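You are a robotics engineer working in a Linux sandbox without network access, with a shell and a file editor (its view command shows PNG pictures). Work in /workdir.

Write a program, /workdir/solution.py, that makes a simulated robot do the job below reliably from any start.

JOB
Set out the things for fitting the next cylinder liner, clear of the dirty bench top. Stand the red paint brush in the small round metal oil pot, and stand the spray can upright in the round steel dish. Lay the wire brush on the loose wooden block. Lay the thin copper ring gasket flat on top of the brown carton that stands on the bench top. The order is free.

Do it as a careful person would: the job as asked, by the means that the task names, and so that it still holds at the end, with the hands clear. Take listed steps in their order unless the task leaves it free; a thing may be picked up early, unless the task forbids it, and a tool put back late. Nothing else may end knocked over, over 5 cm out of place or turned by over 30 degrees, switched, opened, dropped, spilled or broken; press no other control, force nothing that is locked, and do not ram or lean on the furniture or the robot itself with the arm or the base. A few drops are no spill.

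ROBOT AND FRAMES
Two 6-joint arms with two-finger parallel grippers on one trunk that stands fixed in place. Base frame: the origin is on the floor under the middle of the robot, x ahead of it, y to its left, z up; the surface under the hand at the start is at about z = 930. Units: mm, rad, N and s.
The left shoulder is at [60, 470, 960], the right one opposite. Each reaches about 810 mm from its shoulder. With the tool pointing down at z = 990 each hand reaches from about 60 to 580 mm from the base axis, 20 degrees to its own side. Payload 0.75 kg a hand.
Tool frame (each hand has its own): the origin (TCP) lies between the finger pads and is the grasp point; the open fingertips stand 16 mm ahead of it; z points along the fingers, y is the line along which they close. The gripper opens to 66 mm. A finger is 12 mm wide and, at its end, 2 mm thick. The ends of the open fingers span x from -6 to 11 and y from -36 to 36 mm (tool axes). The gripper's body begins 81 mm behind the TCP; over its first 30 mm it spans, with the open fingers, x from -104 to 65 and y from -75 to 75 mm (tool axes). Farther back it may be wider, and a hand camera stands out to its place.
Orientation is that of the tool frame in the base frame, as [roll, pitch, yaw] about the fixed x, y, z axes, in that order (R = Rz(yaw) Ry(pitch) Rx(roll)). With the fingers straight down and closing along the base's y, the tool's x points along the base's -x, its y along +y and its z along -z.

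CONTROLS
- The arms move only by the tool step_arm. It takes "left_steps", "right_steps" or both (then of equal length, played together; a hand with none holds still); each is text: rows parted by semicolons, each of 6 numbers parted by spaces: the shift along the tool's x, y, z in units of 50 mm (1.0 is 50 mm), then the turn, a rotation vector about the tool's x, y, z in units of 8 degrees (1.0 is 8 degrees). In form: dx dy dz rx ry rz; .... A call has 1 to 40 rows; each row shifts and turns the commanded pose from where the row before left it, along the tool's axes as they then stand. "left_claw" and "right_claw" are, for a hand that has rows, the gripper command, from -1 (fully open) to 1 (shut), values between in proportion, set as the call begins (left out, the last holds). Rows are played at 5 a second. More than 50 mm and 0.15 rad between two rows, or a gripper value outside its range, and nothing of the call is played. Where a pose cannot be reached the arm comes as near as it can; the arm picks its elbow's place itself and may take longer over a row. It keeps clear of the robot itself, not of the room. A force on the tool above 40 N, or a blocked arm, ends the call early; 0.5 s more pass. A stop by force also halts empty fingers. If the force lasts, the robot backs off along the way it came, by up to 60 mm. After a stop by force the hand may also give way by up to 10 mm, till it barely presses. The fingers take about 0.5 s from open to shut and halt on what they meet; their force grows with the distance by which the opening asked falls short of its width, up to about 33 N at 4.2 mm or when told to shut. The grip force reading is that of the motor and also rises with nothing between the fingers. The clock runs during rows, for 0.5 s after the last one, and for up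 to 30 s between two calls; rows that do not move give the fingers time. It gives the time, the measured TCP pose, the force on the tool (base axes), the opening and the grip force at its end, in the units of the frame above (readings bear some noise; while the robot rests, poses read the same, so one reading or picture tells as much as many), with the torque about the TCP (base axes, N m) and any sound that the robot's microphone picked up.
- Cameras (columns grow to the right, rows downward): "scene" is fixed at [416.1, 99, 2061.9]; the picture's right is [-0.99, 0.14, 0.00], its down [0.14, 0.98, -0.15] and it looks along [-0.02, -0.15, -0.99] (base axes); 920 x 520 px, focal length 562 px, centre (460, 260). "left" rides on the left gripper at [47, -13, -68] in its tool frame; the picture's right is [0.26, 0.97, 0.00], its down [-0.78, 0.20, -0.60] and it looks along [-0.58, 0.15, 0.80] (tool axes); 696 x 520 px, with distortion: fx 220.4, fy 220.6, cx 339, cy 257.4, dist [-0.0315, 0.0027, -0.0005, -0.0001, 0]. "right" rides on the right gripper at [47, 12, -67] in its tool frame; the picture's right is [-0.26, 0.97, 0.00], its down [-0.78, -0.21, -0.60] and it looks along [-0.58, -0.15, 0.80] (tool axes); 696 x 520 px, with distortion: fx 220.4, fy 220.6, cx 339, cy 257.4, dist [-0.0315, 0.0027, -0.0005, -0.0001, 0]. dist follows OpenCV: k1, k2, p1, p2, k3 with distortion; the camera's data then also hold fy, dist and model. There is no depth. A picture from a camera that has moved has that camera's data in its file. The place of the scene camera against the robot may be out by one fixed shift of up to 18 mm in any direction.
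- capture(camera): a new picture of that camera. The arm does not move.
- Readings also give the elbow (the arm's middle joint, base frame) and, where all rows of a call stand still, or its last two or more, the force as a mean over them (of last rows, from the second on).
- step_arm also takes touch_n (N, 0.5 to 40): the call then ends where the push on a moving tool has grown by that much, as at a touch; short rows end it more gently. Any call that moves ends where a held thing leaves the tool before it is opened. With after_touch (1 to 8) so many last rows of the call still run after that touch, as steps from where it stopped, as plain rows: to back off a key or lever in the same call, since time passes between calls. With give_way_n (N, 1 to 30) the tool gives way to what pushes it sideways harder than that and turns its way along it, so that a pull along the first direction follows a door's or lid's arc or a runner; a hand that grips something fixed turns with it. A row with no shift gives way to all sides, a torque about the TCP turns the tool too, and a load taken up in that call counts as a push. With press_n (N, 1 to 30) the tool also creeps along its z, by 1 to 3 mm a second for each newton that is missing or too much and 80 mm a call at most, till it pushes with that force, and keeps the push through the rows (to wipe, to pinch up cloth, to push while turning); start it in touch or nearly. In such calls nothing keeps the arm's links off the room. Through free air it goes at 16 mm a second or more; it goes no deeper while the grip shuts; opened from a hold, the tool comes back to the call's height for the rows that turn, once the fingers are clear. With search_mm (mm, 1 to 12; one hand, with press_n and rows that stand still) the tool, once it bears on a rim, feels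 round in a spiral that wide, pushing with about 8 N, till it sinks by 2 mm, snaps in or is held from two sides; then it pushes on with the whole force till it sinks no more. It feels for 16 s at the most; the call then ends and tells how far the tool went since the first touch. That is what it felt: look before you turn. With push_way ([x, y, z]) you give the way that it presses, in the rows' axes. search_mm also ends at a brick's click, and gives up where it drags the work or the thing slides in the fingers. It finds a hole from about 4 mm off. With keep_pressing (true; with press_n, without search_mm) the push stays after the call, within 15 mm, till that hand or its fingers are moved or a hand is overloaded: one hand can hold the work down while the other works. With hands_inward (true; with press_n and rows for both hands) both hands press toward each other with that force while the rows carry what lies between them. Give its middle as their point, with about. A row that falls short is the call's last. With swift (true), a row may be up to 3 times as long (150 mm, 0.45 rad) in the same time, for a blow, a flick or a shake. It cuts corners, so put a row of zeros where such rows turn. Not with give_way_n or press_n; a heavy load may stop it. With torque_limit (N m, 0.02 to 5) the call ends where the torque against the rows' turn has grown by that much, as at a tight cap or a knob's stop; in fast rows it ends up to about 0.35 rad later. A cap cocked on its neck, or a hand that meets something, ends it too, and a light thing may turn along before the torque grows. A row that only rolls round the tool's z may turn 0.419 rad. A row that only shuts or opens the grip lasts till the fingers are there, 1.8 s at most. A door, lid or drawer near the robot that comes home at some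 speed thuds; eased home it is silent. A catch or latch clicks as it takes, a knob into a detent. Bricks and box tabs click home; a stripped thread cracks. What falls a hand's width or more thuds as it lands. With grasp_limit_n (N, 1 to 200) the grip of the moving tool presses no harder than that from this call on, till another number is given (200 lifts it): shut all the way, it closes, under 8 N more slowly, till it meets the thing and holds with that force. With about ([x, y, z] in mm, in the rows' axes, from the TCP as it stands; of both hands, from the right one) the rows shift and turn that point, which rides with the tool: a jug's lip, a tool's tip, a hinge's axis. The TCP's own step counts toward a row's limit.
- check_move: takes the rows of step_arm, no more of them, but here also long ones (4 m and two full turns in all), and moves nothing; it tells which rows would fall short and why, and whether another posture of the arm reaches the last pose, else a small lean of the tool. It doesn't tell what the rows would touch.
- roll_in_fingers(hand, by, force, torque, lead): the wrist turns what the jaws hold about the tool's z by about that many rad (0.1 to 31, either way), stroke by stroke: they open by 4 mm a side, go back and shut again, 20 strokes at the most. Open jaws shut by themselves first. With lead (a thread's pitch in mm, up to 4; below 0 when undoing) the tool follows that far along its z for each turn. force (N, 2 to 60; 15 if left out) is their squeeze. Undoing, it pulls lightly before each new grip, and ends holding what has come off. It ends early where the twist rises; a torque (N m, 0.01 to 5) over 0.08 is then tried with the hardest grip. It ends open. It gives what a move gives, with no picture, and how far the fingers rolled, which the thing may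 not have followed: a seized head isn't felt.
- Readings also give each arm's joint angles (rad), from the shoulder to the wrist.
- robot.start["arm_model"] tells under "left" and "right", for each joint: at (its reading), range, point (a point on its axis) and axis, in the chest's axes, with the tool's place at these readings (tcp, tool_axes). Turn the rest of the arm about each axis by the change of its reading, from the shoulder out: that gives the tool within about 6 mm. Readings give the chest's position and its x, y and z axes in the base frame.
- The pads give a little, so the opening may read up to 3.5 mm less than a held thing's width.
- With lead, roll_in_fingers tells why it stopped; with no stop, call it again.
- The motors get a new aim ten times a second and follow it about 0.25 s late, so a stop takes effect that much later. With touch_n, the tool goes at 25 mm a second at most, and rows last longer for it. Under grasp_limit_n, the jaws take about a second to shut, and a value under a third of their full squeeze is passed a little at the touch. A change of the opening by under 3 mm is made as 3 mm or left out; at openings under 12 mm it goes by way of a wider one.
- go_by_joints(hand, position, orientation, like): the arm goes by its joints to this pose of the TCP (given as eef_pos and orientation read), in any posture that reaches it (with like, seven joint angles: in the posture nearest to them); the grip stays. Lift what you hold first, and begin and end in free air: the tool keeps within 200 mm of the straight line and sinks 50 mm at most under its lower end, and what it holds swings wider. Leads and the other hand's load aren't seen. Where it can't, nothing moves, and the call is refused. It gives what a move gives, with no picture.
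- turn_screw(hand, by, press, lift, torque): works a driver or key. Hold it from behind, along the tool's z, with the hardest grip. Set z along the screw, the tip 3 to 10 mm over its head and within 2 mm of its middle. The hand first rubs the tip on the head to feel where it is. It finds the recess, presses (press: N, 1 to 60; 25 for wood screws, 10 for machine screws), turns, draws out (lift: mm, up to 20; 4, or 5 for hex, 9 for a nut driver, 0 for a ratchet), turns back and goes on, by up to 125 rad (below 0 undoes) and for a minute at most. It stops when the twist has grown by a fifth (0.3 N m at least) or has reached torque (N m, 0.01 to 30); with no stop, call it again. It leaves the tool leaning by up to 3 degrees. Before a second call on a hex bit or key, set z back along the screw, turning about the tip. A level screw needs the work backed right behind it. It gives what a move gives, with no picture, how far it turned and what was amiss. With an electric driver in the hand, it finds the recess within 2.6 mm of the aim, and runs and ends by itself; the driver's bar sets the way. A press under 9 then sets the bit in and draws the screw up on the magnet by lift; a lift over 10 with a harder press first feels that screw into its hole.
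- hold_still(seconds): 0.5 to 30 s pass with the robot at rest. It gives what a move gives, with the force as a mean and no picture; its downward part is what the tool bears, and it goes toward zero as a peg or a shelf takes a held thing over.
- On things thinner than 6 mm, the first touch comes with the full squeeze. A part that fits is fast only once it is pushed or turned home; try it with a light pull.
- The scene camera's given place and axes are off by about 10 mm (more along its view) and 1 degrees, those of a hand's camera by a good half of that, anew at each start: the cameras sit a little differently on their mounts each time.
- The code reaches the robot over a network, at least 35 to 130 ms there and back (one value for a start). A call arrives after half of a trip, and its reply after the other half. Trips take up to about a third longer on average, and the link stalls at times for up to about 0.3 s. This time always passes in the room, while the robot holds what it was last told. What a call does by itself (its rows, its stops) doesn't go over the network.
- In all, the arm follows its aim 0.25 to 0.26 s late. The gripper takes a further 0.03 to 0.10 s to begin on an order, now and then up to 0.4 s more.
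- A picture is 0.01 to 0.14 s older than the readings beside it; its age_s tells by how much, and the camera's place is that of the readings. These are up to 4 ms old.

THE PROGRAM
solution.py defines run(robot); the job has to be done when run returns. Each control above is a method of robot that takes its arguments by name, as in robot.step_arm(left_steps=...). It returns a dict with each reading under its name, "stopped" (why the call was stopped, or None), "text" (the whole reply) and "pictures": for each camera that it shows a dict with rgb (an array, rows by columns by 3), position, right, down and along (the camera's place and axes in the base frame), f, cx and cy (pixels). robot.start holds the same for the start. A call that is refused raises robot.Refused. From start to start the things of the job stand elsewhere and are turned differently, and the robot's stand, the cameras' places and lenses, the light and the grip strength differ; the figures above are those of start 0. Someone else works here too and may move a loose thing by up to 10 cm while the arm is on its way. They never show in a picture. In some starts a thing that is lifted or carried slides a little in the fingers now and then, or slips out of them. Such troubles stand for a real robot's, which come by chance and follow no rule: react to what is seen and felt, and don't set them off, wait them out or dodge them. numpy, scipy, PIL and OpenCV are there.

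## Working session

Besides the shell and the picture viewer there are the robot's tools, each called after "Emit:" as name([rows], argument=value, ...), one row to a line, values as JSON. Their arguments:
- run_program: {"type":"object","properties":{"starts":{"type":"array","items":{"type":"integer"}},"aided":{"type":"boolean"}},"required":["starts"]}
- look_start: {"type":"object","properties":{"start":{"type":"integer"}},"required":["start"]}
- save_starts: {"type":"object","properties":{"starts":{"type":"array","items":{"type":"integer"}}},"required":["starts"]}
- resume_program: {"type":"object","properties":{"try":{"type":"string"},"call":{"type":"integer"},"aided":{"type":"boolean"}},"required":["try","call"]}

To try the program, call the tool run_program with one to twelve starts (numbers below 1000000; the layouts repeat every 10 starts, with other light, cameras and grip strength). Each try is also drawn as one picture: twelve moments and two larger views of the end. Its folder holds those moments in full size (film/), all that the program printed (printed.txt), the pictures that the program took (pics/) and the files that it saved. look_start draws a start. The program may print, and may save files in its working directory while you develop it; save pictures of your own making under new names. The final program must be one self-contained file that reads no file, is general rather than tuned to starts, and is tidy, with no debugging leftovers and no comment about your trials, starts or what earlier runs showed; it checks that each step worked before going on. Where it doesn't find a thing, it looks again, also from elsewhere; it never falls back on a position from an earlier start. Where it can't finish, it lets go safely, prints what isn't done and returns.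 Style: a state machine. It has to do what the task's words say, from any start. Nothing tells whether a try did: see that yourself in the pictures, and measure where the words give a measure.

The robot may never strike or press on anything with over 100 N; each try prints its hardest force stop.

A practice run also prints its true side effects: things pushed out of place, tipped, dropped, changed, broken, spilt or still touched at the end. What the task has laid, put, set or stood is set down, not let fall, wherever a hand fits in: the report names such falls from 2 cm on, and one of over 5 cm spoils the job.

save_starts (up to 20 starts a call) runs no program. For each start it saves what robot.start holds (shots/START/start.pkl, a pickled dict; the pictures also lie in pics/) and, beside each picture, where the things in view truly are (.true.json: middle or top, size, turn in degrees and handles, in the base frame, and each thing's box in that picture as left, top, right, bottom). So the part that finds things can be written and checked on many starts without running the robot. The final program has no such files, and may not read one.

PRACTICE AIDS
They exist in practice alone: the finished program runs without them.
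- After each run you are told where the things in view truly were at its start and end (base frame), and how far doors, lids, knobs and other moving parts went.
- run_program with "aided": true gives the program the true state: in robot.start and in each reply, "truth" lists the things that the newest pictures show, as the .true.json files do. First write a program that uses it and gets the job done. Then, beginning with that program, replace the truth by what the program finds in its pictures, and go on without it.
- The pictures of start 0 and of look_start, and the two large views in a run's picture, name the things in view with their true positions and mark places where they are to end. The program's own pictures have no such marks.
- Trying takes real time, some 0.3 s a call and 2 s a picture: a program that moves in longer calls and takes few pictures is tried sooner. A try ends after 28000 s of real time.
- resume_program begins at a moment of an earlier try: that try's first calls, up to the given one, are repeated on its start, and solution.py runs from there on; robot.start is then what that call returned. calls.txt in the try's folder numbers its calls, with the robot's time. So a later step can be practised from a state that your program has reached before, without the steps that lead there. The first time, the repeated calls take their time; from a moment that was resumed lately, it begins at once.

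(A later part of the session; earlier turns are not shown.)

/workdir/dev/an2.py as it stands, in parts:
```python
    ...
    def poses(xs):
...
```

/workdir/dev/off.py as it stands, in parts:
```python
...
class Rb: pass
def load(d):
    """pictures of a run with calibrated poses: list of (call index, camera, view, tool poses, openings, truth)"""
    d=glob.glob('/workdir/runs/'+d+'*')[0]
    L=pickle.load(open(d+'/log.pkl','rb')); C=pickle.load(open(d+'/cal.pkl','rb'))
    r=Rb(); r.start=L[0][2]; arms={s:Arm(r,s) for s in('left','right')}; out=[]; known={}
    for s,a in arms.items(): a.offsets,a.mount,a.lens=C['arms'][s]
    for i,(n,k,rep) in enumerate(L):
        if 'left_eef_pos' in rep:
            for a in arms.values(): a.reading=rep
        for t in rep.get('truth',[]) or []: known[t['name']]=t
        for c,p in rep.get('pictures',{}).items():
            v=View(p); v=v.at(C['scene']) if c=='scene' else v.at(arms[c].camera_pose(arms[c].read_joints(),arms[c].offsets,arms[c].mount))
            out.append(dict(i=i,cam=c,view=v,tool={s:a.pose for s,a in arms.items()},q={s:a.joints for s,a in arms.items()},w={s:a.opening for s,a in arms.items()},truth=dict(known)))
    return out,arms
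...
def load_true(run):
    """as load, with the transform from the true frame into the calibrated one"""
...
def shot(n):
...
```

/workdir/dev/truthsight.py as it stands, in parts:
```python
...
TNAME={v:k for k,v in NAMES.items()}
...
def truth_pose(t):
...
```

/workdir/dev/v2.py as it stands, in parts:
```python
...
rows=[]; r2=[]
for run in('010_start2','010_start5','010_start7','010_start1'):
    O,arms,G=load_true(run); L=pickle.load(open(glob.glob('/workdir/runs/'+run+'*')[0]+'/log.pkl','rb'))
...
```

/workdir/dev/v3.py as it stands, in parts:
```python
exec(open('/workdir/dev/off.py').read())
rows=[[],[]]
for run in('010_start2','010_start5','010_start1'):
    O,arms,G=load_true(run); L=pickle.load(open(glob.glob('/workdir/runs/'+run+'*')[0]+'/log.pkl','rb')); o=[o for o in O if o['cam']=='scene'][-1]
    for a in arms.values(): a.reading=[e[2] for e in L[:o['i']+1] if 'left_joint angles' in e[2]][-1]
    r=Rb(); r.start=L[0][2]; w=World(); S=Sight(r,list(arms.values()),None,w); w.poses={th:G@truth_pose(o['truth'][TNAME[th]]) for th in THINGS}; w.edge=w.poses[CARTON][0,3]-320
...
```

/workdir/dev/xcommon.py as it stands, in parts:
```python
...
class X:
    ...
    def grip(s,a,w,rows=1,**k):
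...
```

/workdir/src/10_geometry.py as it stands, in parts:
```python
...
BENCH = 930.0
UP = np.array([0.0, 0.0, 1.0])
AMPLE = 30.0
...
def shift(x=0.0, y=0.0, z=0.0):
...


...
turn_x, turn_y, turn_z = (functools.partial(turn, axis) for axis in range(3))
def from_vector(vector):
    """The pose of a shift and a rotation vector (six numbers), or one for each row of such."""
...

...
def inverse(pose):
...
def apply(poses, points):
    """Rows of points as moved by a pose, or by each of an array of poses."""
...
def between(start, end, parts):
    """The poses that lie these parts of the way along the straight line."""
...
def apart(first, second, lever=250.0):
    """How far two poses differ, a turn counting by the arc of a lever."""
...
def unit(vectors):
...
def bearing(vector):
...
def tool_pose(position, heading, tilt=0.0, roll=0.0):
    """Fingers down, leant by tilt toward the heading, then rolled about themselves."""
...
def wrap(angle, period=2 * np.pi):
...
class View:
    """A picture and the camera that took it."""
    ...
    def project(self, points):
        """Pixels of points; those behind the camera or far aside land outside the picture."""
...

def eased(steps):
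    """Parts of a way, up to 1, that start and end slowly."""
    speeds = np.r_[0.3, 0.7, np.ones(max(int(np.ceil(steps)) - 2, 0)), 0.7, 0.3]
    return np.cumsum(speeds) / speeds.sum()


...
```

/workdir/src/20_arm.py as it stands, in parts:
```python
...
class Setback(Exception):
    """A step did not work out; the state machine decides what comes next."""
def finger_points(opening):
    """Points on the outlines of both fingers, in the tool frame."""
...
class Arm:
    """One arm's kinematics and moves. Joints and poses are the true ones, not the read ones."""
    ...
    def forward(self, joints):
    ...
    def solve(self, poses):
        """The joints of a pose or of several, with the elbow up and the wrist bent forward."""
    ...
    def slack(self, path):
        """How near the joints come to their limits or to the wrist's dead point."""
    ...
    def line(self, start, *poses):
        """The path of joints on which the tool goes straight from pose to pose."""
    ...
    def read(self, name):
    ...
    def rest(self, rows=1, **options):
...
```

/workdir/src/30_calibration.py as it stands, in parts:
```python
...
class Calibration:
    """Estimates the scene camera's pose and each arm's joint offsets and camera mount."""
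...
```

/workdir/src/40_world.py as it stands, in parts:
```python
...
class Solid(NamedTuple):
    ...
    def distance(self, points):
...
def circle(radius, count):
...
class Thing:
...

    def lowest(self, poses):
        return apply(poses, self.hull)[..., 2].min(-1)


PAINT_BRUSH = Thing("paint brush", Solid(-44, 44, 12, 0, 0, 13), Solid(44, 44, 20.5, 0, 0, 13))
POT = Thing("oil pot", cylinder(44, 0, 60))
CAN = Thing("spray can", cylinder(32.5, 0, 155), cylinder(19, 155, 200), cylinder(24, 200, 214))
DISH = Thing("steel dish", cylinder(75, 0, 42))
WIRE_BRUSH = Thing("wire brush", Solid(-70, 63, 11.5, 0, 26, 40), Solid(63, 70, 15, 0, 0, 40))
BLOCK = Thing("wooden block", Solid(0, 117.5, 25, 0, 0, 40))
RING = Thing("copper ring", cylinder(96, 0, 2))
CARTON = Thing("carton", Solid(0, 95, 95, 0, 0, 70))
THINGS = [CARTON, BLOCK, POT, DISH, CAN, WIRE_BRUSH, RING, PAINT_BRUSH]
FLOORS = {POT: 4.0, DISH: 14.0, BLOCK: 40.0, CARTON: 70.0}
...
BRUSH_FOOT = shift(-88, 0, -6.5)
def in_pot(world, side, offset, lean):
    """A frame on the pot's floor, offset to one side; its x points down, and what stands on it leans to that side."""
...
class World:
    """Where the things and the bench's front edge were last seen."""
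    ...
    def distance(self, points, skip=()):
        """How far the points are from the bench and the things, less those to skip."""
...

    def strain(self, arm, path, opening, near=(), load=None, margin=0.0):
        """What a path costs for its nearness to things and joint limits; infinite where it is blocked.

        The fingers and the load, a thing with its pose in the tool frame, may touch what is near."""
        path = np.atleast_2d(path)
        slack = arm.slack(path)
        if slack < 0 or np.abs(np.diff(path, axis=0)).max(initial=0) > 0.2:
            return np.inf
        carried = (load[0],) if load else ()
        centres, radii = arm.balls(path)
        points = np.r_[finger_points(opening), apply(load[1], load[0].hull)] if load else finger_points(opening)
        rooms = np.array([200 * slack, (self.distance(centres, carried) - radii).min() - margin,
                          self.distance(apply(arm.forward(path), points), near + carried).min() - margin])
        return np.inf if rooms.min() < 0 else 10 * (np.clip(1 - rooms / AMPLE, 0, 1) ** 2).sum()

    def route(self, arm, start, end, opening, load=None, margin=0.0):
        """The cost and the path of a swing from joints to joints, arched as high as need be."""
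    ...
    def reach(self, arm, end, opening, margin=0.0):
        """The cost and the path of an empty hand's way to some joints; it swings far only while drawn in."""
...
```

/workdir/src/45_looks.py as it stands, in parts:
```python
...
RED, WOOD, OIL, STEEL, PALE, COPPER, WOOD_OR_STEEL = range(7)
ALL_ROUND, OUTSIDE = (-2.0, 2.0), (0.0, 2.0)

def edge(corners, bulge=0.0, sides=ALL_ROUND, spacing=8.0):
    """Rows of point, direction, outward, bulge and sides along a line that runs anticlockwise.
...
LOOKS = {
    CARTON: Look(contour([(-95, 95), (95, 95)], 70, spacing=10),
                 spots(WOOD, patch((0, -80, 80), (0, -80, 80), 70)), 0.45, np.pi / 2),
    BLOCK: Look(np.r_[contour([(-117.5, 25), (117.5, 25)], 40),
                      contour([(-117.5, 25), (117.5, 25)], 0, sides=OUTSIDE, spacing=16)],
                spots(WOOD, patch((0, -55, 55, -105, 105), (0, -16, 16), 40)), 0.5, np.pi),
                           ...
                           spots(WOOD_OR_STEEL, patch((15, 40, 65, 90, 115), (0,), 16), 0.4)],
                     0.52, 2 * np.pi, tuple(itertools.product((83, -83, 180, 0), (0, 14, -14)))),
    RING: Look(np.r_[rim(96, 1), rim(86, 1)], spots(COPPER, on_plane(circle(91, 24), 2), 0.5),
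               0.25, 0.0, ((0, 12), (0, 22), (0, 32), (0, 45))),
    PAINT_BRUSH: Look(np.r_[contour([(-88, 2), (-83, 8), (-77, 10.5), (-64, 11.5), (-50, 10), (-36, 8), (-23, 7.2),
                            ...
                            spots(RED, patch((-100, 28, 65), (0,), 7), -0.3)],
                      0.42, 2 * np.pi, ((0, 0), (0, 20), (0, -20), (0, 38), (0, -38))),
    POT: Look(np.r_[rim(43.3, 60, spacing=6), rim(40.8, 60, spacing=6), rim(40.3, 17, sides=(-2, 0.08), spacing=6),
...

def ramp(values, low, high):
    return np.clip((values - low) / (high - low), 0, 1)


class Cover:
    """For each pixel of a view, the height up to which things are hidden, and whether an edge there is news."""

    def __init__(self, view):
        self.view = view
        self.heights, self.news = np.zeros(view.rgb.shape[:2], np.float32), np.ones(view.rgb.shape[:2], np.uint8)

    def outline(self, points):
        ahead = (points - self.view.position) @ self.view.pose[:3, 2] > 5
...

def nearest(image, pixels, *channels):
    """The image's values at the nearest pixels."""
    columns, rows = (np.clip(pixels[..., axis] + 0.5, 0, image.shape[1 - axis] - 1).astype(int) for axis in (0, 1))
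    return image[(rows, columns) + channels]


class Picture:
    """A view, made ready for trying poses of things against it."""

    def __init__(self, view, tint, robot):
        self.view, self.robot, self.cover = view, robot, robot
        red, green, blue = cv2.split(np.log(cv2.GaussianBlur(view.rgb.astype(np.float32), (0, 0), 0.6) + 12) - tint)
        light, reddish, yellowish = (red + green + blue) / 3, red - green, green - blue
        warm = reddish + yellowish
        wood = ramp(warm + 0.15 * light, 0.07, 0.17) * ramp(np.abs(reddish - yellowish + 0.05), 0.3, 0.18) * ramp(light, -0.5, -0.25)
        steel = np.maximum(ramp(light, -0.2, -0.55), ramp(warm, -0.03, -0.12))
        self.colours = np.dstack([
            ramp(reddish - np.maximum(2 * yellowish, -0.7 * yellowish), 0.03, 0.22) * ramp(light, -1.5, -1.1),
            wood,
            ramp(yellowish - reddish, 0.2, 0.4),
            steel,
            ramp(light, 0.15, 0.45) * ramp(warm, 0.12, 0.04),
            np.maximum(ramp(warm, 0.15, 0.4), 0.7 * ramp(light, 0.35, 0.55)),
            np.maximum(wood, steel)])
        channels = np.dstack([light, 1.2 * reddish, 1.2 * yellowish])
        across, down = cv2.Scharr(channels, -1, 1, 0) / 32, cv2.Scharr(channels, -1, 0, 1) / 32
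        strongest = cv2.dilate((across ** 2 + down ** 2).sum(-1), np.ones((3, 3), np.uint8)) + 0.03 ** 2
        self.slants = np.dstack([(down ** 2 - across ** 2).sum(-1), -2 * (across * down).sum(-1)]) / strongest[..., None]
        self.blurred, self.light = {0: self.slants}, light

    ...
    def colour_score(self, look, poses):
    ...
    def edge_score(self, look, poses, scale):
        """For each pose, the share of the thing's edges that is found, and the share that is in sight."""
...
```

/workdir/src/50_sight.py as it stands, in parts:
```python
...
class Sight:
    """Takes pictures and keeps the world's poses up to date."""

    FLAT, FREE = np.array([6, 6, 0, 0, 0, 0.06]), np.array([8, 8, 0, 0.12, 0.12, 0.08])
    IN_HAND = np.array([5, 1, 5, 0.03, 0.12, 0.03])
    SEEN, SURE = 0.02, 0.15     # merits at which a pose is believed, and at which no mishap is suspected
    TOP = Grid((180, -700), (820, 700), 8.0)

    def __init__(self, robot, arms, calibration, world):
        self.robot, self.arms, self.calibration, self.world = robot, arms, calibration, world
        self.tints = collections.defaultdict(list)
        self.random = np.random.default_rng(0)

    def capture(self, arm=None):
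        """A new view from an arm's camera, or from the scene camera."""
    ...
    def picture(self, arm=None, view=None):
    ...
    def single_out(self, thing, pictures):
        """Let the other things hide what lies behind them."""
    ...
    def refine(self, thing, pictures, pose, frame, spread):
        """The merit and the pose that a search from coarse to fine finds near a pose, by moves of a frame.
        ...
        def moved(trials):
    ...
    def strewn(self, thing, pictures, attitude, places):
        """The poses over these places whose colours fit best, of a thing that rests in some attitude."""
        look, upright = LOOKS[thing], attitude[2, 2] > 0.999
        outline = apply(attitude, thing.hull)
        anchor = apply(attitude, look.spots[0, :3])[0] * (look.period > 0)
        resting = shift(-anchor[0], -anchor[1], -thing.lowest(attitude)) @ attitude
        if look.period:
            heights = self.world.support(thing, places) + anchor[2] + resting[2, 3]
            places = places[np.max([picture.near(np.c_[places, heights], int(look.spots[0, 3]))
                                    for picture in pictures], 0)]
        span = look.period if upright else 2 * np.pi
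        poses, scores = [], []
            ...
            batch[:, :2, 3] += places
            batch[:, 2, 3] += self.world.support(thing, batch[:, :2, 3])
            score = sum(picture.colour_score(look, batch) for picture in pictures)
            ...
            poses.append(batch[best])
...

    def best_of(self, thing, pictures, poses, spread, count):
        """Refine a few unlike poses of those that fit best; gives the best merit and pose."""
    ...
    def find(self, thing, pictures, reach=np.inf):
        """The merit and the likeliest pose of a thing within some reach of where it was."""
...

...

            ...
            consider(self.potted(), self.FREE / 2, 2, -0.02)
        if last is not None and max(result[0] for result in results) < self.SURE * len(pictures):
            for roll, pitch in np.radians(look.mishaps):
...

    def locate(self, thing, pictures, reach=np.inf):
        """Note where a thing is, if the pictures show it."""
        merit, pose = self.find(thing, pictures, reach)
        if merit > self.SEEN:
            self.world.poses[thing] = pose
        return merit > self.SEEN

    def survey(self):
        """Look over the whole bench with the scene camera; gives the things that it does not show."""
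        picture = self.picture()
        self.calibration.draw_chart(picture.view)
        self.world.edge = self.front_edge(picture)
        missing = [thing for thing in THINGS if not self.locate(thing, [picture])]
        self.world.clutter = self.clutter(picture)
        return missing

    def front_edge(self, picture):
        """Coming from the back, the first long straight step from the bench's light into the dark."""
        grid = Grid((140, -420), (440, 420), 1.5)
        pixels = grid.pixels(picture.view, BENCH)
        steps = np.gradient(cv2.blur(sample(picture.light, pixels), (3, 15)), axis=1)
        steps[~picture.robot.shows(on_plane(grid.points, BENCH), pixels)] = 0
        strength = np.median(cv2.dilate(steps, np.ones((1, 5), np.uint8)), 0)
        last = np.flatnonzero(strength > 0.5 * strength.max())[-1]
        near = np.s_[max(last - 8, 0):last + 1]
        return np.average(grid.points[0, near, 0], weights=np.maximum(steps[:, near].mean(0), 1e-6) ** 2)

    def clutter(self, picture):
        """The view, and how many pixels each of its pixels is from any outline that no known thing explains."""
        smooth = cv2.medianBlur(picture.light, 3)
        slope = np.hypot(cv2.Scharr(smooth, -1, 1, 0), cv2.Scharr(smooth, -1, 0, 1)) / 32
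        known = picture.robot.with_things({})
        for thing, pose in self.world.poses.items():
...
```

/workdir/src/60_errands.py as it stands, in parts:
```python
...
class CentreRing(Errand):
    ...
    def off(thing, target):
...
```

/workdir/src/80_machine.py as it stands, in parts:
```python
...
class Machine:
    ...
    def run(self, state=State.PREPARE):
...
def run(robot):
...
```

View /workdir/dev/h.png

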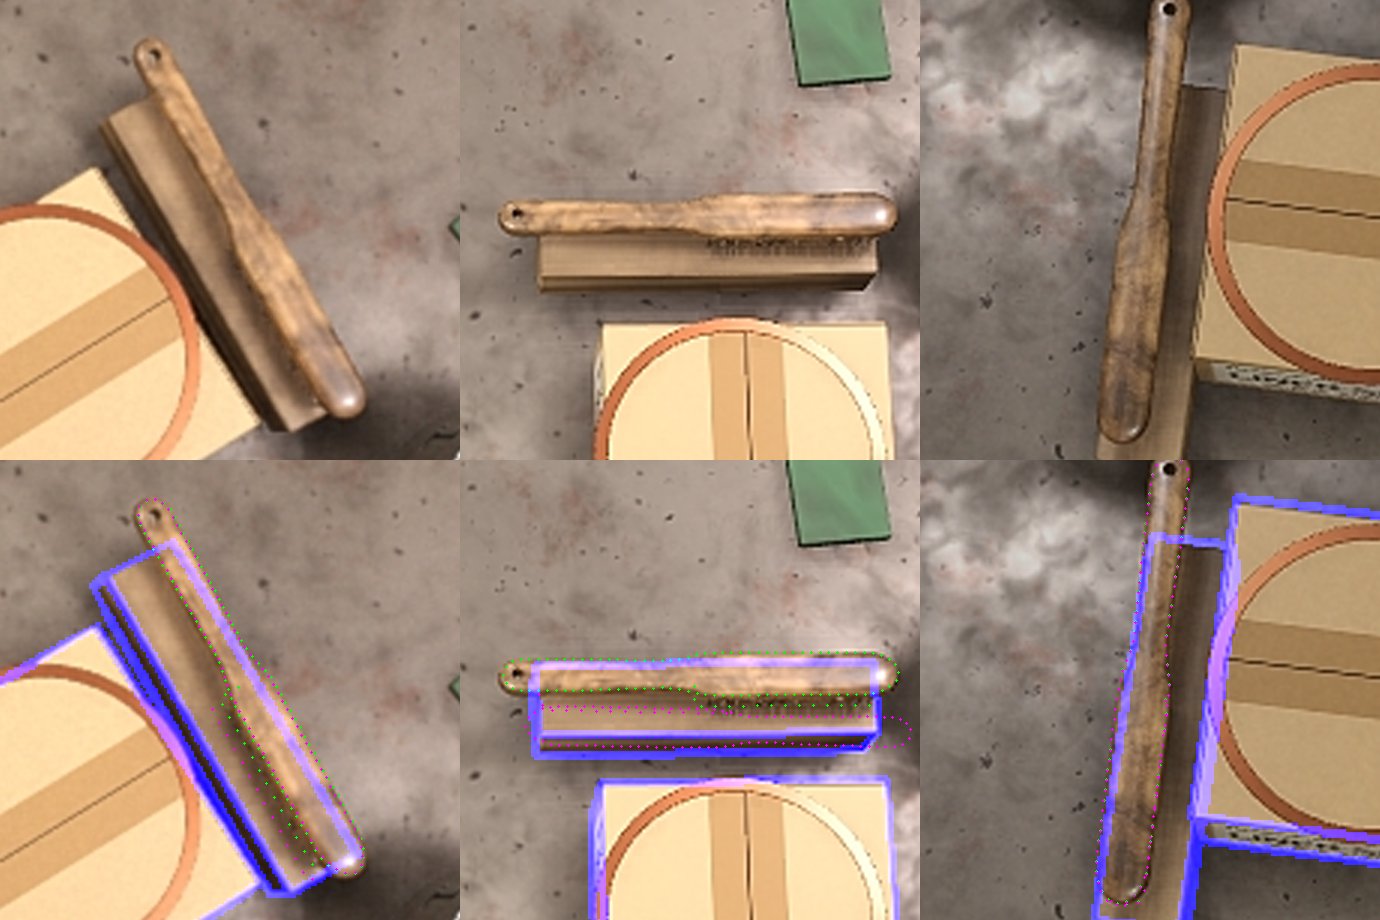

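```bash
cd /workdir; python3 - <<'EOF'
s=open('src/45_looks.py').read()
a=s.index("        strongest = cv2.dilate("); b=s.index("        self.blurred, self.light")
s=s[:a]+'''        power = (across ** 2 + down ** 2).sum(-1) + 1e-9
        sharp = np.maximum(power - KS * cv2.blur(power, (7, 7)), 0) / (cv2.dilate(power, np.ones((3, 3), np.uint8)) + KF ** 2)
        self.slants = np.dstack([(down ** 2 - across ** 2).sum(-1), -2 * (across * down).sum(-1)]) * (sharp / power)[..., None]
'''+s[b:]
s=s.replace("ALL_ROUND, OUTSIDE =","KS, KF = 0.0, 0.03\nALL_ROUND, OUTSIDE =")
open('src/45_looks.py','w').write(s)
EOF
cat > dev/s7.py <<'EOF'
exec(open('/workdir/dev/off.py').read())
KS,KF=map(float,sys.argv[1:3])
def ratio(th,pic,P):
    f,v=pic.edge_score(LOOKS[th],P[None],1); return (f[0]+0.2*pic.colour_score(LOOKS[th],P[None])[0])/v[0]
R=collections.defaultdict(list)
for n in range(0,20):
    s,T=shot(n); r=Rb(); r.start=s; arms=[Arm(r,'left'),Arm(r,'right')]; w=World(); S=Sight(r,arms,Calibration(r,arms),w)
    pic=S.picture(None,View(s['pictures']['scene'])); w.edge=S.front_edge(pic)
    for th in THINGS:
        w.poses[th]=S.find(th,[pic])[1]; R[th.name].append(ratio(th,pic,w.poses[th]))
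    th=WIRE_BRUSH; S.single_out(th,[pic]); pl=S.TOP.points.reshape(-1,2); pl=pl[np.linalg.norm(pl-w.poses[BLOCK][:2,3],axis=1)<70]
    for name,att,sp in(('false flat',np.eye(4),S.FLAT),('false side',turn_x(1.45),S.FREE),('false side',turn_x(-1.45),S.FREE),('false back',turn_x(np.pi),S.FREE)):
        st=S.strewn(th,[pic],att,pl); st=st[th.lowest(st)>935]; m,P=S.best_of(th,[pic],st,sp,2); R[name].append(ratio(th,pic,P))
for run in('010_start2','010_start5','010_start1','010_start7'):
    O,arms,G=load_true(run); L=pickle.load(open(glob.glob('/workdir/runs/'+run+'*')[0]+'/log.pkl','rb')); o=[o for o in O if o['cam']=='scene'][-1]
    for a in arms.values(): a.reading=[e[2] for e in L[:o['i']+1] if 'left_joint angles' in e[2]][-1]
    r=Rb(); r.start=L[0][2]; w=World(); S=Sight(r,list(arms.values()),None,w); w.poses={th:G@truth_pose(o['truth'][TNAME[th]]) for th in THINGS}; w.edge=w.poses[CARTON][0,3]-320
    pic=S.picture(None,o['view']); th=WIRE_BRUSH; S.single_out(th,[pic]); T=w.poses[th]
    if run[-1]=='7': R['true side'].append(ratio(th,pic,S.best_of(th,[pic],np.r_[S.strewn(th,[pic],turn_x(1.45),S.TOP.points.reshape(-1,2)),S.strewn(th,[pic],turn_x(-1.45),S.TOP.points.reshape(-1,2))],S.FREE,2)[1]))
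    else: R['true on block'].append(ratio(th,pic,S.refine(th,[pic],T,T,S.FLAT*0.3)[1]))
print(KS,KF,' | '.join('%s %.2f %.2f %.2f'%(k[-10:],min(v),np.median(v),max(v)) for k,v in R.items()))
EOF
(python3 dev/s7.py 0 0.03; python3 dev/s7.py 0 0.06) > /tmp/a.txt & python3 dev/s7.py 1.0 0.03;  python3 dev/s7.py 1.0 0.06; wait; cat /tmp/a.txt
```

```text
1.0 0.03 carton 0.47 0.62 0.68 | oden block nan nan nan | oil pot 0.38 nan inf | steel dish 1.50 inf inf | spray can 0.47 0.55 0.68 | wire brush 0.36 0.54 0.74 | opper ring 0.27 nan 0.56 | aint brush 0.37 0.55 inf | false flat 0.31 0.37 0.41 | false side 0.02 nan 0.65 | false back 0.38 0.49 4.35 | e on block 0.42 0.46 0.55 | true side 0.66 0.66 0.66
1.0 0.06 carton 0.46 0.60 0.66 | oden block nan nan nan | oil pot 0.38 nan inf | steel dish 1.50 inf inf | spray can 0.47 0.54 4.58 | wire brush 0.36 0.53 0.66 | opper ring 0.31 nan 0.53 | aint brush 0.45 0.55 inf | false flat 0.29 0.34 0.38 | false side 0.23 0.41 0.73 | false back 0.36 0.47 4.37 | e on block 0.41 0.44 0.54 | true side 0.84 0.84 0.84
0.0 0.03 carton 0.68 0.90 1.00 | oden block 0.79 0.99 1.15 | oil pot 0.54 0.65 0.72 | steel dish 0.41 0.46 0.52 | spray can 0.64 0.74 0.90 | wire brush 0.78 0.86 0.97 | opper ring 0.37 0.77 0.92 | aint brush 0.58 0.76 0.96 | false flat 0.45 0.53 0.61 | false side 0.51 0.61 0.87 | false back 0.49 0.61 0.74 | e on block 0.70 0.74 0.79 | true side 0.80 0.80 0.80
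0.0 0.06 carton 0.64 0.87 0.97 | oden block 0.78 0.96 1.11 | oil pot 0.54 0.64 0.70 | steel dish 0.40 0.45 0.51 | spray can 0.63 0.73 0.89 | wire brush 0.75 0.82 0.94 | opper ring 0.33 0.73 0.86 | aint brush 0.57 0.75 0.94 | false flat 0.38 0.44 0.50 | false side 0.39 0.50 0.68 | false back 0.45 0.50 0.71 | e on block 0.65 0.69 0.76 | true side 0.78 0.78 0.78/workdir/dev/s7.py:4: RuntimeWarning: invalid value encountered in scalar divide
  f,v=pic.edge_score(LOOKS[th],P[None],1); return (f[0]+0.2*pic.colour_score(LOOKS[th],P[None])[0])/v[0]
/workdir/dev/s7.py:4: RuntimeWarning: divide by zero encountered in scalar divide
  f,v=pic.edge_score(LOOKS[th],P[None],1); return (f[0]+0.2*pic.colour_score(LOOKS[th],P[None])[0])/v[0]
/workdir/dev/s7.py:4: RuntimeWarning: invalid value encountered in scalar divide
  f,v=pic.edge_score(LOOKS[th],P[None],1); return (f[0]+0.2*pic.colour_score(LOOKS[th],P[None])[0])/v[0]
/workdir/dev/s7.py:4: RuntimeWarning: divide by zero encountered in scalar divide
  f,v=pic.edge_score(LOOKS[th],P[None],1); return (f[0]+0.2*pic.colour_score(LOOKS[th],P[None])[0])/v[0]
```

```bash
cd /workdir; python3 dev/s7.py 0 0.08 2>/dev/null & python3 dev/s7.py 0 0.11 2>/dev/null; wait
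```

```text
0.0 0.08 carton 0.62 0.84 0.93 | oden block 0.76 0.93 1.07 | oil pot 0.52 0.63 0.68 | steel dish 0.39 0.44 0.50 | spray can 0.62 0.71 0.88 | wire brush 0.72 0.79 0.91 | opper ring 0.30 0.68 0.81 | aint brush 0.57 0.76 0.93 | false flat 0.35 0.40 0.44 | false side 0.36 0.46 0.69 | false back 0.38 0.47 0.63 | e on block 0.63 0.65 0.74 | true side 0.75 0.75 0.75
0.0 0.11 carton 0.59 0.80 0.89 | oden block 0.72 0.89 1.01 | oil pot 0.51 0.61 0.66 | steel dish 0.38 0.43 0.48 | spray can 0.60 0.69 0.87 | wire brush 0.67 0.73 0.85 | opper ring 0.26 0.59 0.73 | aint brush 0.56 0.74 0.90 | false flat 0.30 0.36 0.39 | false side 0.26 0.43 0.52 | false back 0.34 0.46 0.61 | e on block 0.59 0.60 0.70 | true side 0.71 0.71 0.71
```

```bash
cd /workdir; ls runs/010_start2 runs/010_start2/pics | head -30; head -c 600 runs/010_start2/calls.txt; du -sh runs/010_start2/pics runs/010_start2/log.pkl; cat dev/x2.py | head -30
```

```text
runs/010_start2:
cal.pkl
calls.txt
film
film.png
log.pkl
notes.txt
pics
printed.txt
snaps.pkl
solution.py

runs/010_start2/pics:
000_left.json
000_left.png
000_right.json
000_right.png
000_scene.json
000_scene.png
008_scene.json
008_scene.png
012_left.json
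012_left.png
016_left.json
016_left.png
020_left.json
020_left.png
024_left.json
024_left.png
028_left.json
1 6.4 s step_arm
2 7.3 s go_by_joints
3 15.9 s step_arm
4 18.5 s step_arm
5 19.3 s go_by_joints
6 19.4 s capture
7 23.9 s step_arm
8 24.7 s step_arm
9 24.8 s capture
10 31.3 s step_arm
11 32.2 s step_arm
12 32.3 s capture
13 38.9 s step_arm
14 39.7 s step_arm
15 39.8 s capture
16 44.2 s step_arm
17 45.0 s step_arm
18 45.1 s capture
19 50.4 s step_arm
20 51.3 s step_arm
21 51.4 s capture
22 55.2 s step_arm
23 56.0 s step_arm
24 56.1 s capture
25 62.4 s step_arm
26 62.5 s capture
27 66.8 s step_arm
28 67.6 s step_arm
29 67.9 s capture
30 74.3 s step_arm
31 75.2 s step_arm
32 75.3 s capture
33 8253M	runs/010_start2/pics
109M	runs/010_start2/log.pkl

def brush_pose(m):
    m.sight.capture(); t=m.robot.known['paint brush']; c=np.array(t['centre'],float); d=c-np.array(t['handles'][0]); d/=np.linalg.norm(d)
    ref=m.arm.pose@m.grip; y=ref[:3,1]-d*(ref[:3,1]@d); y/=np.linalg.norm(y); P=shift(*c); P[:3,:3]=np.c_[d,y,np.cross(d,y)]
    return P@shift(z=-6.5)
def tr(m,tag):
    m.sight.capture(); t=m.robot.known['paint brush']; p=np.array(m.robot.known['oil pot']['centre']); c=np.array(t['centre']); h=np.array(t['handles'][0])
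    say('   T',tag,'centre',c-p*[1,1,0],'r %.1f'%np.hypot(*(c-p)[:2]),'rh %.1f'%np.hypot(*(h-p)[:2]),'yaw',t['yaw'],'tilt',t['tilt'],t['foot_top_z'],'pot',p,m.robot.known['oil pot']['tilt'],'w',m.arm.opening); return t
def experiment(m):
    a=m.arm; e=m.errand
    for lean,push,press in TRIALS:
        foot=29.5-56*np.tan(np.radians(lean)); e.LEAN=np.radians(lean); say('#### lean',lean,'push',push,'press',press)
        m.grip=inverse(a.pose)@brush_pose(m); m.world.poses[POT]=truth_pose(m.robot.known['oil pot'])
        e.FOOT=foot-5; G0=e.goals(m.world,a.pose,m.grip)[m.plan.choice][1]; e.FOOT=foot+push; G=e.goals(m.world,a.pose,m.grip)[m.plan.choice][1]
        if a.pose[2,3]>G[2,3]+40: m.move(shift(z=73)@G0,9); a.settle(2.5)
        m.move(shift(z=12)@G0,9); a.settle()
        m.move(shift(z=-press)@G,2); tr(m,'down')
        a.rest(3,opening=40); a.rest(6); t=tr(m,'open')
        if abs(t['tilt']-90)>20: return
        a.rest(3,opening=0); m.move(shift(z=12)@a.pose,6)
TRIALS=[(4,5,2),(4,5,-3),(4,5,5),(2,5,2),(6,5,2),(3,5,0),(7,5,2),(1,5,2),(9,5,2)]
```

```bash
cd /workdir; python3 - <<'EOF'
s=open('src/45_looks.py').read()
s=s.replace("KS, KF = 0.0, 0.03\n","")
a=s.index("        power = (across"); b=s.index("        self.blurred, self.light")
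s=s[:a]+'''        strongest = cv2.dilate((across ** 2 + down ** 2).sum(-1), np.ones((3, 3), np.uint8)) + 0.075 ** 2
        self.slants = np.dstack([(down ** 2 - across ** 2).sum(-1), -2 * (across * down).sum(-1)]) / strongest[..., None]
'''+s[b:]
a=s.index("def ramp("); b=s.index("class Cover:"); ramp=s[a:b]; s=s[:a]+s[b:]
a=s.index("def nearest("); b=s.index("class Picture:"); near=s[a:b]; s=s[:a]+s[b:]
s=s.replace("               0.25, 0.0, ((0, 12),","               0.17, 0.0, ((0, 12),").replace("                     0.52, 2 * np.pi","                     0.5, 2 * np.pi")
open('src/45_looks.py','w').write(s)
g=open('src/10_geometry.py').read()
g=g.replace("def eased(",near+ramp+"def eased(")
open('src/10_geometry.py','w').write(g)

s=open('src/50_sight.py').read()
s=s.replace('''        look, upright = LOOKS[thing], attitude[2, 2] > 0.999
''','''        look, upright = LOOKS[thing], attitude[2, 2] > 0.999
        support = functools.partial(self.world.support, thing if upright else None)
''').replace("heights = self.world.support(thing, places)","heights = support(places)").replace("batch[:, 2, 3] += self.world.support(thing, batch[:, :2, 3])","batch[:, 2, 3] += support(batch[:, :2, 3])")
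s=s.replace("2 * np.pi, ((0, 0), (0, 20)","2 * np.pi, ((0, 20)")
a=s.index("    def locate("); b=s.index("    def survey(")
s=s[:a]+'''    def locate(self, thing, pictures, reach=np.inf):
        """Note where a thing is. Tells whether it was seen, or is at least hidden where it was."""
        merit, pose = self.find(thing, pictures, reach)
        if merit > self.SEEN:
            self.world.poses[thing] = pose
            return True
        return thing in self.world.poses and self.merit(thing, pictures, self.world.poses[thing][None], 2)[0] > self.GONE

    def watch(self, thing, arm):
        """Look at a thing from the scene and from a hand till it lies still; gives how far it has moved."""
        first = self.world.poses[thing]
        for _ in range(6):
            before = self.world.poses[thing]
            if not self.locate(thing, [self.picture(), self.picture(arm)], 170):
                raise Setback(f"the {thing.name} is not where it was")
            if thing.moved(before, self.world.poses[thing]) < 5:
                break
            arm.rest(4)
        return thing.moved(first, self.world.poses[thing])

    def in_hand(self, thing, arm, grip, spread):
        """The pose of a held thing in the tool frame, or None if it is not there."""
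        pictures = [self.picture(), self.picture(arm)]
        self.single_out(thing, pictures)
        expected = self.merit(thing, pictures, (arm.pose @ grip)[None], 1)[0]
        merit, pose = max((self.refine(thing, pictures, arm.pose @ grip, arm.pose, wide * np.array(spread))
                           for wide in (1, 2.5)), key=lambda result: result[0])
        if merit < self.GONE:
            return None
        return inverse(arm.pose) @ pose if merit > expected + 0.03 else grip

'''+s[b:]
s=s.replace('''    IN_HAND = np.array([5, 1, 5, 0.03, 0.12, 0.03])
    SEEN, SURE = 0.02, 0.15     # merits at which a pose is believed, and at which no mishap is suspected
''','''    GONE, SEEN, SURE = -0.06, 0.03, 0.11    # merits that refute a pose, that bear it out, and that rule out a mishap
''').replace("< self.SURE * len(pictures):","< self.SURE:")
open('src/50_sight.py','w').write(s)

s=open('src/40_world.py').read()
s=s.replace('''    def lowest(self, poses):''','''    def moved(self, first, second):
        """How far the outline at one pose reaches out of the thing at another."""
        local = apply(inverse(first) @ second, self.hull)
        return np.min([solid.distance(local) for solid in self.solids], 0).max()

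    def lowest(self, poses):''')
s=s.replace('''        return np.inf if rooms.min() < 0 else 10 * (np.clip(1 - rooms / AMPLE, 0, 1) ** 2).sum()
''','''        if rooms.min() < 0:
            return np.inf
        crowding = 2 * self.crowding(centres, radii).sum() + 8 * self.crowding(points, 0).mean()
        return 10 * (np.clip(1 - rooms / AMPLE, 0, 1) ** 2).sum() + crowding
''').replace('''        points = np.r_[finger_points(opening), apply(load[1], load[0].hull)] if load else finger_points(opening)
''','''        points = np.r_[finger_points(opening), apply(load[1], load[0].hull)] if load else finger_points(opening)
        points = apply(arm.forward(path), points)
''').replace("self.distance(apply(arm.forward(path), points), near + carried)","self.distance(points, near + carried)")
s=s.replace('''    def strain(self''','''    def crowding(self, centres, radii):
        """For each ball on a path, from 0 to 1, how far it gets into sight lines that end on unknown things."""
        view, gaps = self.clutter
        scale = np.linalg.norm(centres - view.position, axis=-1) / view.focal[0]
        room = nearest(gaps, view.project(centres)) * scale - radii
        return (ramp(room, 20, -20) * ramp(centres[..., 2] - radii - BENCH, 240, 170)).max(0)

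    def strain(self''')
open('src/40_world.py','w').write(s)
EOF
cat > src/60_errands.py <<'EOF'


# --------------------------------------------------------------------------
# Errands: the ways to grip each thing and to set it down
# --------------------------------------------------------------------------

PAD = shift(3, 0, 2)
BOTH_WAYS = (0.0, np.pi)


def grip_at(point, heading, tilt, roll=0.0):
    """The tool pose that has the middle of its pads at a point."""
    return tool_pose(point, heading, tilt, roll) @ inverse(PAD)


def kept_above(height, tool):
    """The tool pose, raised where its fingers would reach below a height."""
    return shift(z=max(height - apply(tool, finger_points(0))[:, 2].min(), 0)) @ tool


def likest(options, tool):
    """Of pairs of cost and tool pose, the pose that is nearest to another."""
    return min((pose for _, pose in options), key=lambda pose: apart(pose, tool))


@dataclass
class Plan:
    """One of an errand's grasps or goals, and the path that leads to the place before it."""

    cost: float = np.inf
    arm: Arm = None
    tool: np.ndarray = None
    path: np.ndarray = None


class Errand:
    """Grip a thing, carry it and set it down. Grasps and goals are tool poses, each with a cost."""

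    thing = target = None
    tries, needed = 6, True         # how often it is begun, and whether the job is undone without it
    opening = parting = Arm.OPEN    # of the fingers on their way in, and on their way out
    widths = None                   # the openings at which the fingers hold the thing
    hold = axis = None              # the point that they centre, and the thing's axis that they set straight
    play = None                     # how a lifted thing may shift and turn in them
    standoff = 70.0                 # how far behind the grasp the hand stops to look
    rises = (15, 30, 45, 60, 90)    # of the load above its goal
    level = True                    # whether the load goes straight to its goal
    press = 2.0                     # how far the hand is sent on once the load has landed
    weight = 0.0                    # of the load, in N
    brushes = ()                    # what the load may touch on its way

    def __init__(self, world):
        self.world = world

    @property
    def pose(self):
        return self.world.poses[self.thing]

    def grasps(self):
        raise NotImplementedError

    def goals(self, tool, grip):
        raise NotImplementedError

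    def poised(self, goal, grip, height):
        """The tool pose at some height on the way down to a goal."""
        return shift(z=height) @ goal

    def holds(self, arm):
        return not self.widths or self.widths[0] <= arm.opening <= self.widths[1]

    def seated(self, grip):
        """The thing's pose in the tool frame once the fingers have shut on it."""
        if self.hold is None:
            return grip
        hold, axis = apply(grip, self.hold)[0], grip[:3, self.axis]
        straightened = from_vector(np.r_[hold * [1, 0, 1], np.cross(axis, unit(axis * [1, 0, 1]))])
        return straightened @ shift(*-hold) @ grip

    def way_in(self, arm, tool):
        return arm.line(arm.solve(tool @ shift(z=-self.standoff)), tool)

    def plan_grasp(self, arms):
        """The cheapest grasp from which the thing can also be set down."""
        options = []
        for arm, (cost, tool) in itertools.product(arms, self.grasps()):
            if arm.slack(arm.solve(tool)) > 0:
                near = (self.thing, BENCH) + self.brushes
                options.append((cost + self.world.strain(arm, self.way_in(arm, tool), self.opening, near), arm, tool))
        best = Plan()
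        for cost, arm, tool in sorted(options, key=lambda option: option[0]):
            if cost >= best.cost:
                break
            way = self.way_in(arm, tool)
            cost += self.plan_carry(arm, way[-1], inverse(tool) @ self.pose, limit=best.cost - cost).cost
            if cost < best.cost:
                extra, path = self.world.reach(arm, way[0], self.opening)
                if cost + extra < best.cost:
                    best = Plan(cost + extra, arm, tool, path)
        return best

    def plan_carry(self, arm, joints, grip, goals=None, limit=np.inf):
        """The cheapest goal for the thing as it lies in the fingers."""
        world, tool, load = self.world, arm.forward(joints), (self.thing, grip)
        near, width = (self.thing, self.target, BENCH), np.mean(self.widths or self.opening)
        options = [(cost + world.strain(arm, self.way_in(arm, goal), self.parting, near), goal)
                   for cost, goal in goals or self.goals(tool, grip) if arm.slack(arm.solve(goal)) > 0]
        best = Plan(limit)
        for cost, goal in sorted(options, key=lambda option: option[0]):
            climb = self.thing.lowest(goal @ grip) - self.thing.lowest(tool @ grip)
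            for rise in self.rises:
                total = cost + (rise - self.rises[0]) / 10
                if total >= best.cost:
                    break
                lifted, poised = shift(z=max(climb + rise, 0)) @ tool, self.poised(goal, grip, rise)
                lift, lower = arm.line(joints, lifted), arm.line(arm.solve(poised), goal)
                total += world.strain(arm, lift, width, near + self.brushes) + world.strain(arm, lower, width, near, load)
                if total >= best.cost:
                    continue
                if self.level:
                    stops = between(lifted @ grip, poised @ grip, np.linspace(0.2, 1, 5)) @ inverse(grip)
                    way = arm.line(lift[-1], *stops)
                    total += world.strain(arm, way, width, self.brushes, load)
                else:
                    extra, way = world.route(arm, lift[-1], lower[0], width, load)
                    total += extra
                total += 0.5 * np.abs(lower[0] - joints).max()
                if total < best.cost:
                    best = Plan(total, arm, goal, np.r_[lift, way])
        return best if best.arm else Plan()


class StandCan(Errand):
    """The can is too wide for the fingers, so they take its collar from the side, below the button."""

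    thing, target, widths, standoff, rises, weight = CAN, DISH, (28.0, 46.0), 80.0, (42, 57, 72), 3.0
    hold, axis, play = (0, 0, 184.0), 2, (2, 0.5, 2, 0.01, 0.05, 0.01)

    def grasps(self):
        return [(3 * abs(tilt - 1.1) + (roll > 0), self.pose @ grip_at(self.hold, heading, tilt, roll))
                for heading in np.radians(range(0, 360, 15)) for tilt in (0.7, 0.9, 1.1, 1.3) for roll in BOTH_WAYS]

    def goals(self, tool, grip):
        floor = shift(*self.world.poses[DISH][:3, 3] + FLOORS[DISH] * UP)
        return [(0.0, floor @ turn_z(angle) @ inverse(grip)) for angle in np.radians(range(0, 360, 15))]


class RightCan(StandCan):
    """A can that has fallen over is raised by its collar about its base."""

    target, tries, rises, weight, brushes = None, 3, (6,), 1.5, (BENCH, DISH)

    def goals(self, tool, grip):
        x, y = (tool @ grip)[:2, 3]
        return [(np.hypot(*aside) / 20, shift(x + aside[0], y + aside[1], BENCH) @ turn_z(angle) @ inverse(grip))
                for aside in np.r_[[(0, 0)], circle(60, 6)] for angle in np.radians(range(0, 360, 30))]


class StandPaintBrush(Errand):
    """The brush is turned bristles down and pressed, nearly upright, against the pot's wall."""

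    thing, target, widths, level, rises, opening, parting = PAINT_BRUSH, POT, (8.0, 28.0), False, (78,), 44.0, 40.0
    hold, axis, play = (-35.0, 0, 6.5), 0, (3, 0.5, 2, 0.02, 0.05, 0.02)
    FOOT, LEAN = 25.5, np.radians(4)

    def grasps(self):
        handle, floor = self.pose @ shift(*self.hold), self.thing.lowest(self.pose)
        return [(3 * abs(tilt - 0.3), kept_above(floor + 0.5, handle @ turn_x(face) @ grip_at((0, 0, 0), 0, tilt, roll)))
                for tilt in np.radians(range(-15, 46, 15)) for roll in BOTH_WAYS for face in BOTH_WAYS]

    def goals(self, tool, grip):
        return [(0.0, in_pot(self.world, side, self.FOOT, self.LEAN) @ turn_x(face) @ BRUSH_FOOT @ inverse(grip))
                for side in np.radians(range(0, 360, 15)) for face in BOTH_WAYS]

    def poised(self, goal, grip, height):
        outward = unit(-(goal @ grip)[:2, 0])
        return shift(*outward * np.interp(height, (-2, 14, 78), (5, -6, -16)), height) @ goal


class StraightenPaintBrush(StandPaintBrush):
    """A brush that has sunk over in the pot is taken up and set again."""

    tries, needed = 2, False


class LayWireBrush(Errand):
    """The brush is held across its head, where it balances, and laid along the block as it lay."""

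    thing, target, weight = WIRE_BRUSH, BLOCK, 1.3
    hold, axis, play = (30.0, 0, 20.0), 0, (3, 0.5, 3, 0.02, 0.05, 0.02)

    def __init__(self, world):
        super().__init__(world)
        self.roll = turn_x(np.pi / 2 * np.round(np.arctan2(*self.pose[2, 1:3]) / (np.pi / 2)))
        width = np.ptp(apply(self.roll, self.thing.hull)[:, 1])
        self.widths, self.opening, self.parting = (width - 12, width + 6), width + 20, width + 10

    def grasps(self):
        (x, y, _), (_, _, back) = apply(self.pose, [self.hold, (self.hold[0], 0, 33)])
        heading, floor = bearing(self.pose[:, 0]), self.thing.lowest(self.pose)
        return [(2 * abs(tilt), kept_above(floor + 2, grip_at((x, y, back - 2), heading, tilt, roll)))
                for tilt in np.radians(range(-60, 61, 15)) for roll in BOTH_WAYS]

    def goals(self, tool, grip):
        lying = shift(-15, -apply(self.roll, self.hold)[0, 1], BLOCK.height - self.thing.lowest(self.roll)) @ self.roll
        return [(abs(aside) / 3, self.world.poses[BLOCK] @ turn_z(way) @ shift(y=aside) @ lying @ inverse(grip))
                for way in BOTH_WAYS for aside in (0, -4, 4)]


class DrawRingOut(Errand):
    """The ring is too thin to lift off the bench, so it is first slid part way over the edge."""

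    thing, widths, opening, parting, rises, press = RING, (4.0, 14.0), 30.0, 30.0, (4,), 0.0
    brushes = (BENCH, CARTON, BLOCK)
    BAND, OVERHANG = 91.0, 42.0

    def grasps(self):
        options = []
        for side in np.radians(range(0, 360, 20)):
            x, y, z = apply(self.pose, [self.BAND * np.cos(side), self.BAND * np.sin(side), 0])[0]
            outward = bearing([x, y] - self.pose[:2, 3])
            if z < BENCH + 4 and x > self.world.edge + 2:
                options += [(4 * abs(wrap(outward - np.pi)) + 3 * abs(tilt),
                             kept_above(BENCH - 2, grip_at((x, y, BENCH), outward + np.pi / 2, tilt, roll)))
                            for tilt in np.radians(range(-40, 41, 20)) for roll in BOTH_WAYS]
        return options

    def goals(self, tool, grip):
        x, y, _ = (tool @ grip)[:3, 3]
        return [(abs(aside) / 10, shift(self.world.edge + 96 - self.OVERHANG - x, aside) @ tool)
                for aside in (0, -30, 30, -70, 70)]


class LayRing(Errand):
    """The overhanging band is pinched by its faces; the fingers stay beside the carton as they lay it."""

    thing, target, widths, opening, parting = RING, CARTON, (-1.0, 5.0), 36.0, 24.0
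    standoff, rises, press, play = 45.0, (30, 45), 0.0, (2, 1, 2, 0.05, 0.05, 0.02)
    HOLD, PITCH = 97.5, np.radians(4)

    def grasps(self):
        middle = shift(*self.pose[:2, 3], BENCH + 1)
        return [(3 * abs(heading), middle @ turn_z(heading) @ grip_at((-self.HOLD, 0, 0), 0, np.pi / 2, roll))
                for heading in np.radians(range(-30, 31, 10)) for roll in (np.pi / 2, -np.pi / 2)]

    def seated(self, grip):
        return shift(y=-grip[1, 3]) @ grip

    def goals(self, tool, grip):
        roll = -np.pi / 2 * np.sign(tool[2, 1])
        return [(6 * abs(askew), self.world.poses[CARTON] @ turn_z(side + askew)
                 @ grip_at((-95 / np.cos(askew) - 19, 0, CARTON.height + 12), 0, np.pi / 2 - self.PITCH, roll))
                for side in np.radians(range(0, 360, 90)) for askew in np.radians(range(-30, 31, 10))]


class CentreRing(Errand):
    """The fingertips push the ring by its overhanging rim to the middle of the carton."""

    thing, target, tries, needed, opening, parting = RING, CARTON, 3, False, 20.0, 20.0
    standoff, rises, press, brushes = 30.0, (0,), 0.0, (CARTON,)

    def grasps(self):
        ring = self.pose[:3, 3]
        heading = bearing(self.world.poses[CARTON][:3, 3] - ring)
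        return [(3 * abs(tilt - 1.2) + 10 * abs(askew),
                 shift(*ring) @ turn_z(heading + askew) @ tool_pose((-101, 0, 1), 0, tilt, roll) @ shift(-4, 0, -16))
                for tilt in (1.0, 1.1, 1.2, 1.3) for askew in (0, -0.2, 0.2) for roll in BOTH_WAYS]

    def goals(self, tool, grip):
        way = (self.world.poses[CARTON] - tool @ grip)[:2, 3]
        return [(0.0, shift(*way + 2 * unit(way)) @ tool)]


def next_for_can(world, pose, dish):
    if pose[2, 2] < 0.9:
        return RightCan
    return StandCan if np.linalg.norm((pose - dish)[:2, 3]) > 40 else None


def next_for_wire_brush(world, pose, block):
    aside = apply(inverse(block) @ pose, LayWireBrush.hold)[0]
    return LayWireBrush if WIRE_BRUSH.lowest(pose) < BENCH + 25 or abs(aside[0]) > 95 or abs(aside[1]) > 20 else None


def next_for_ring(world, pose, carton):
    if RING.lowest(pose) > BENCH + 55:
        return CentreRing if np.linalg.norm((pose - carton)[:2, 3]) > 8 else None
    return LayRing if pose[2, 2] > 0.99 and world.edge + 96 - pose[0, 3] > 30 else DrawRingOut


def next_for_paint_brush(world, pose, pot):
    foot = (pose @ inverse(BRUSH_FOOT) - pot)[:3, 3]
    if np.hypot(*foot[:2]) > 44 or foot[2] > 40 or pose[2, 0] > -0.4:
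        return StandPaintBrush
    return StraightenPaintBrush if pose[2, 0] > -0.85 else None


JOB = [(CAN, DISH, next_for_can), (WIRE_BRUSH, BLOCK, next_for_wire_brush),
       (RING, CARTON, next_for_ring), (PAINT_BRUSH, POT, next_for_paint_brush)]
EOF
python3 - <<'EOF'
exec(open('/workdir/dev/off.py').read().split('class Rb')[0])
print(tool_pose((0,0,0),0,np.pi/2,np.pi/2).round(2))
EOF
```

```text
[[ 0. -0.  1.  0.]
 [ 1.  0.  0.  0.]
 [-0.  1.  0.  0.]
 [ 0.  0.  0.  1.]]
```

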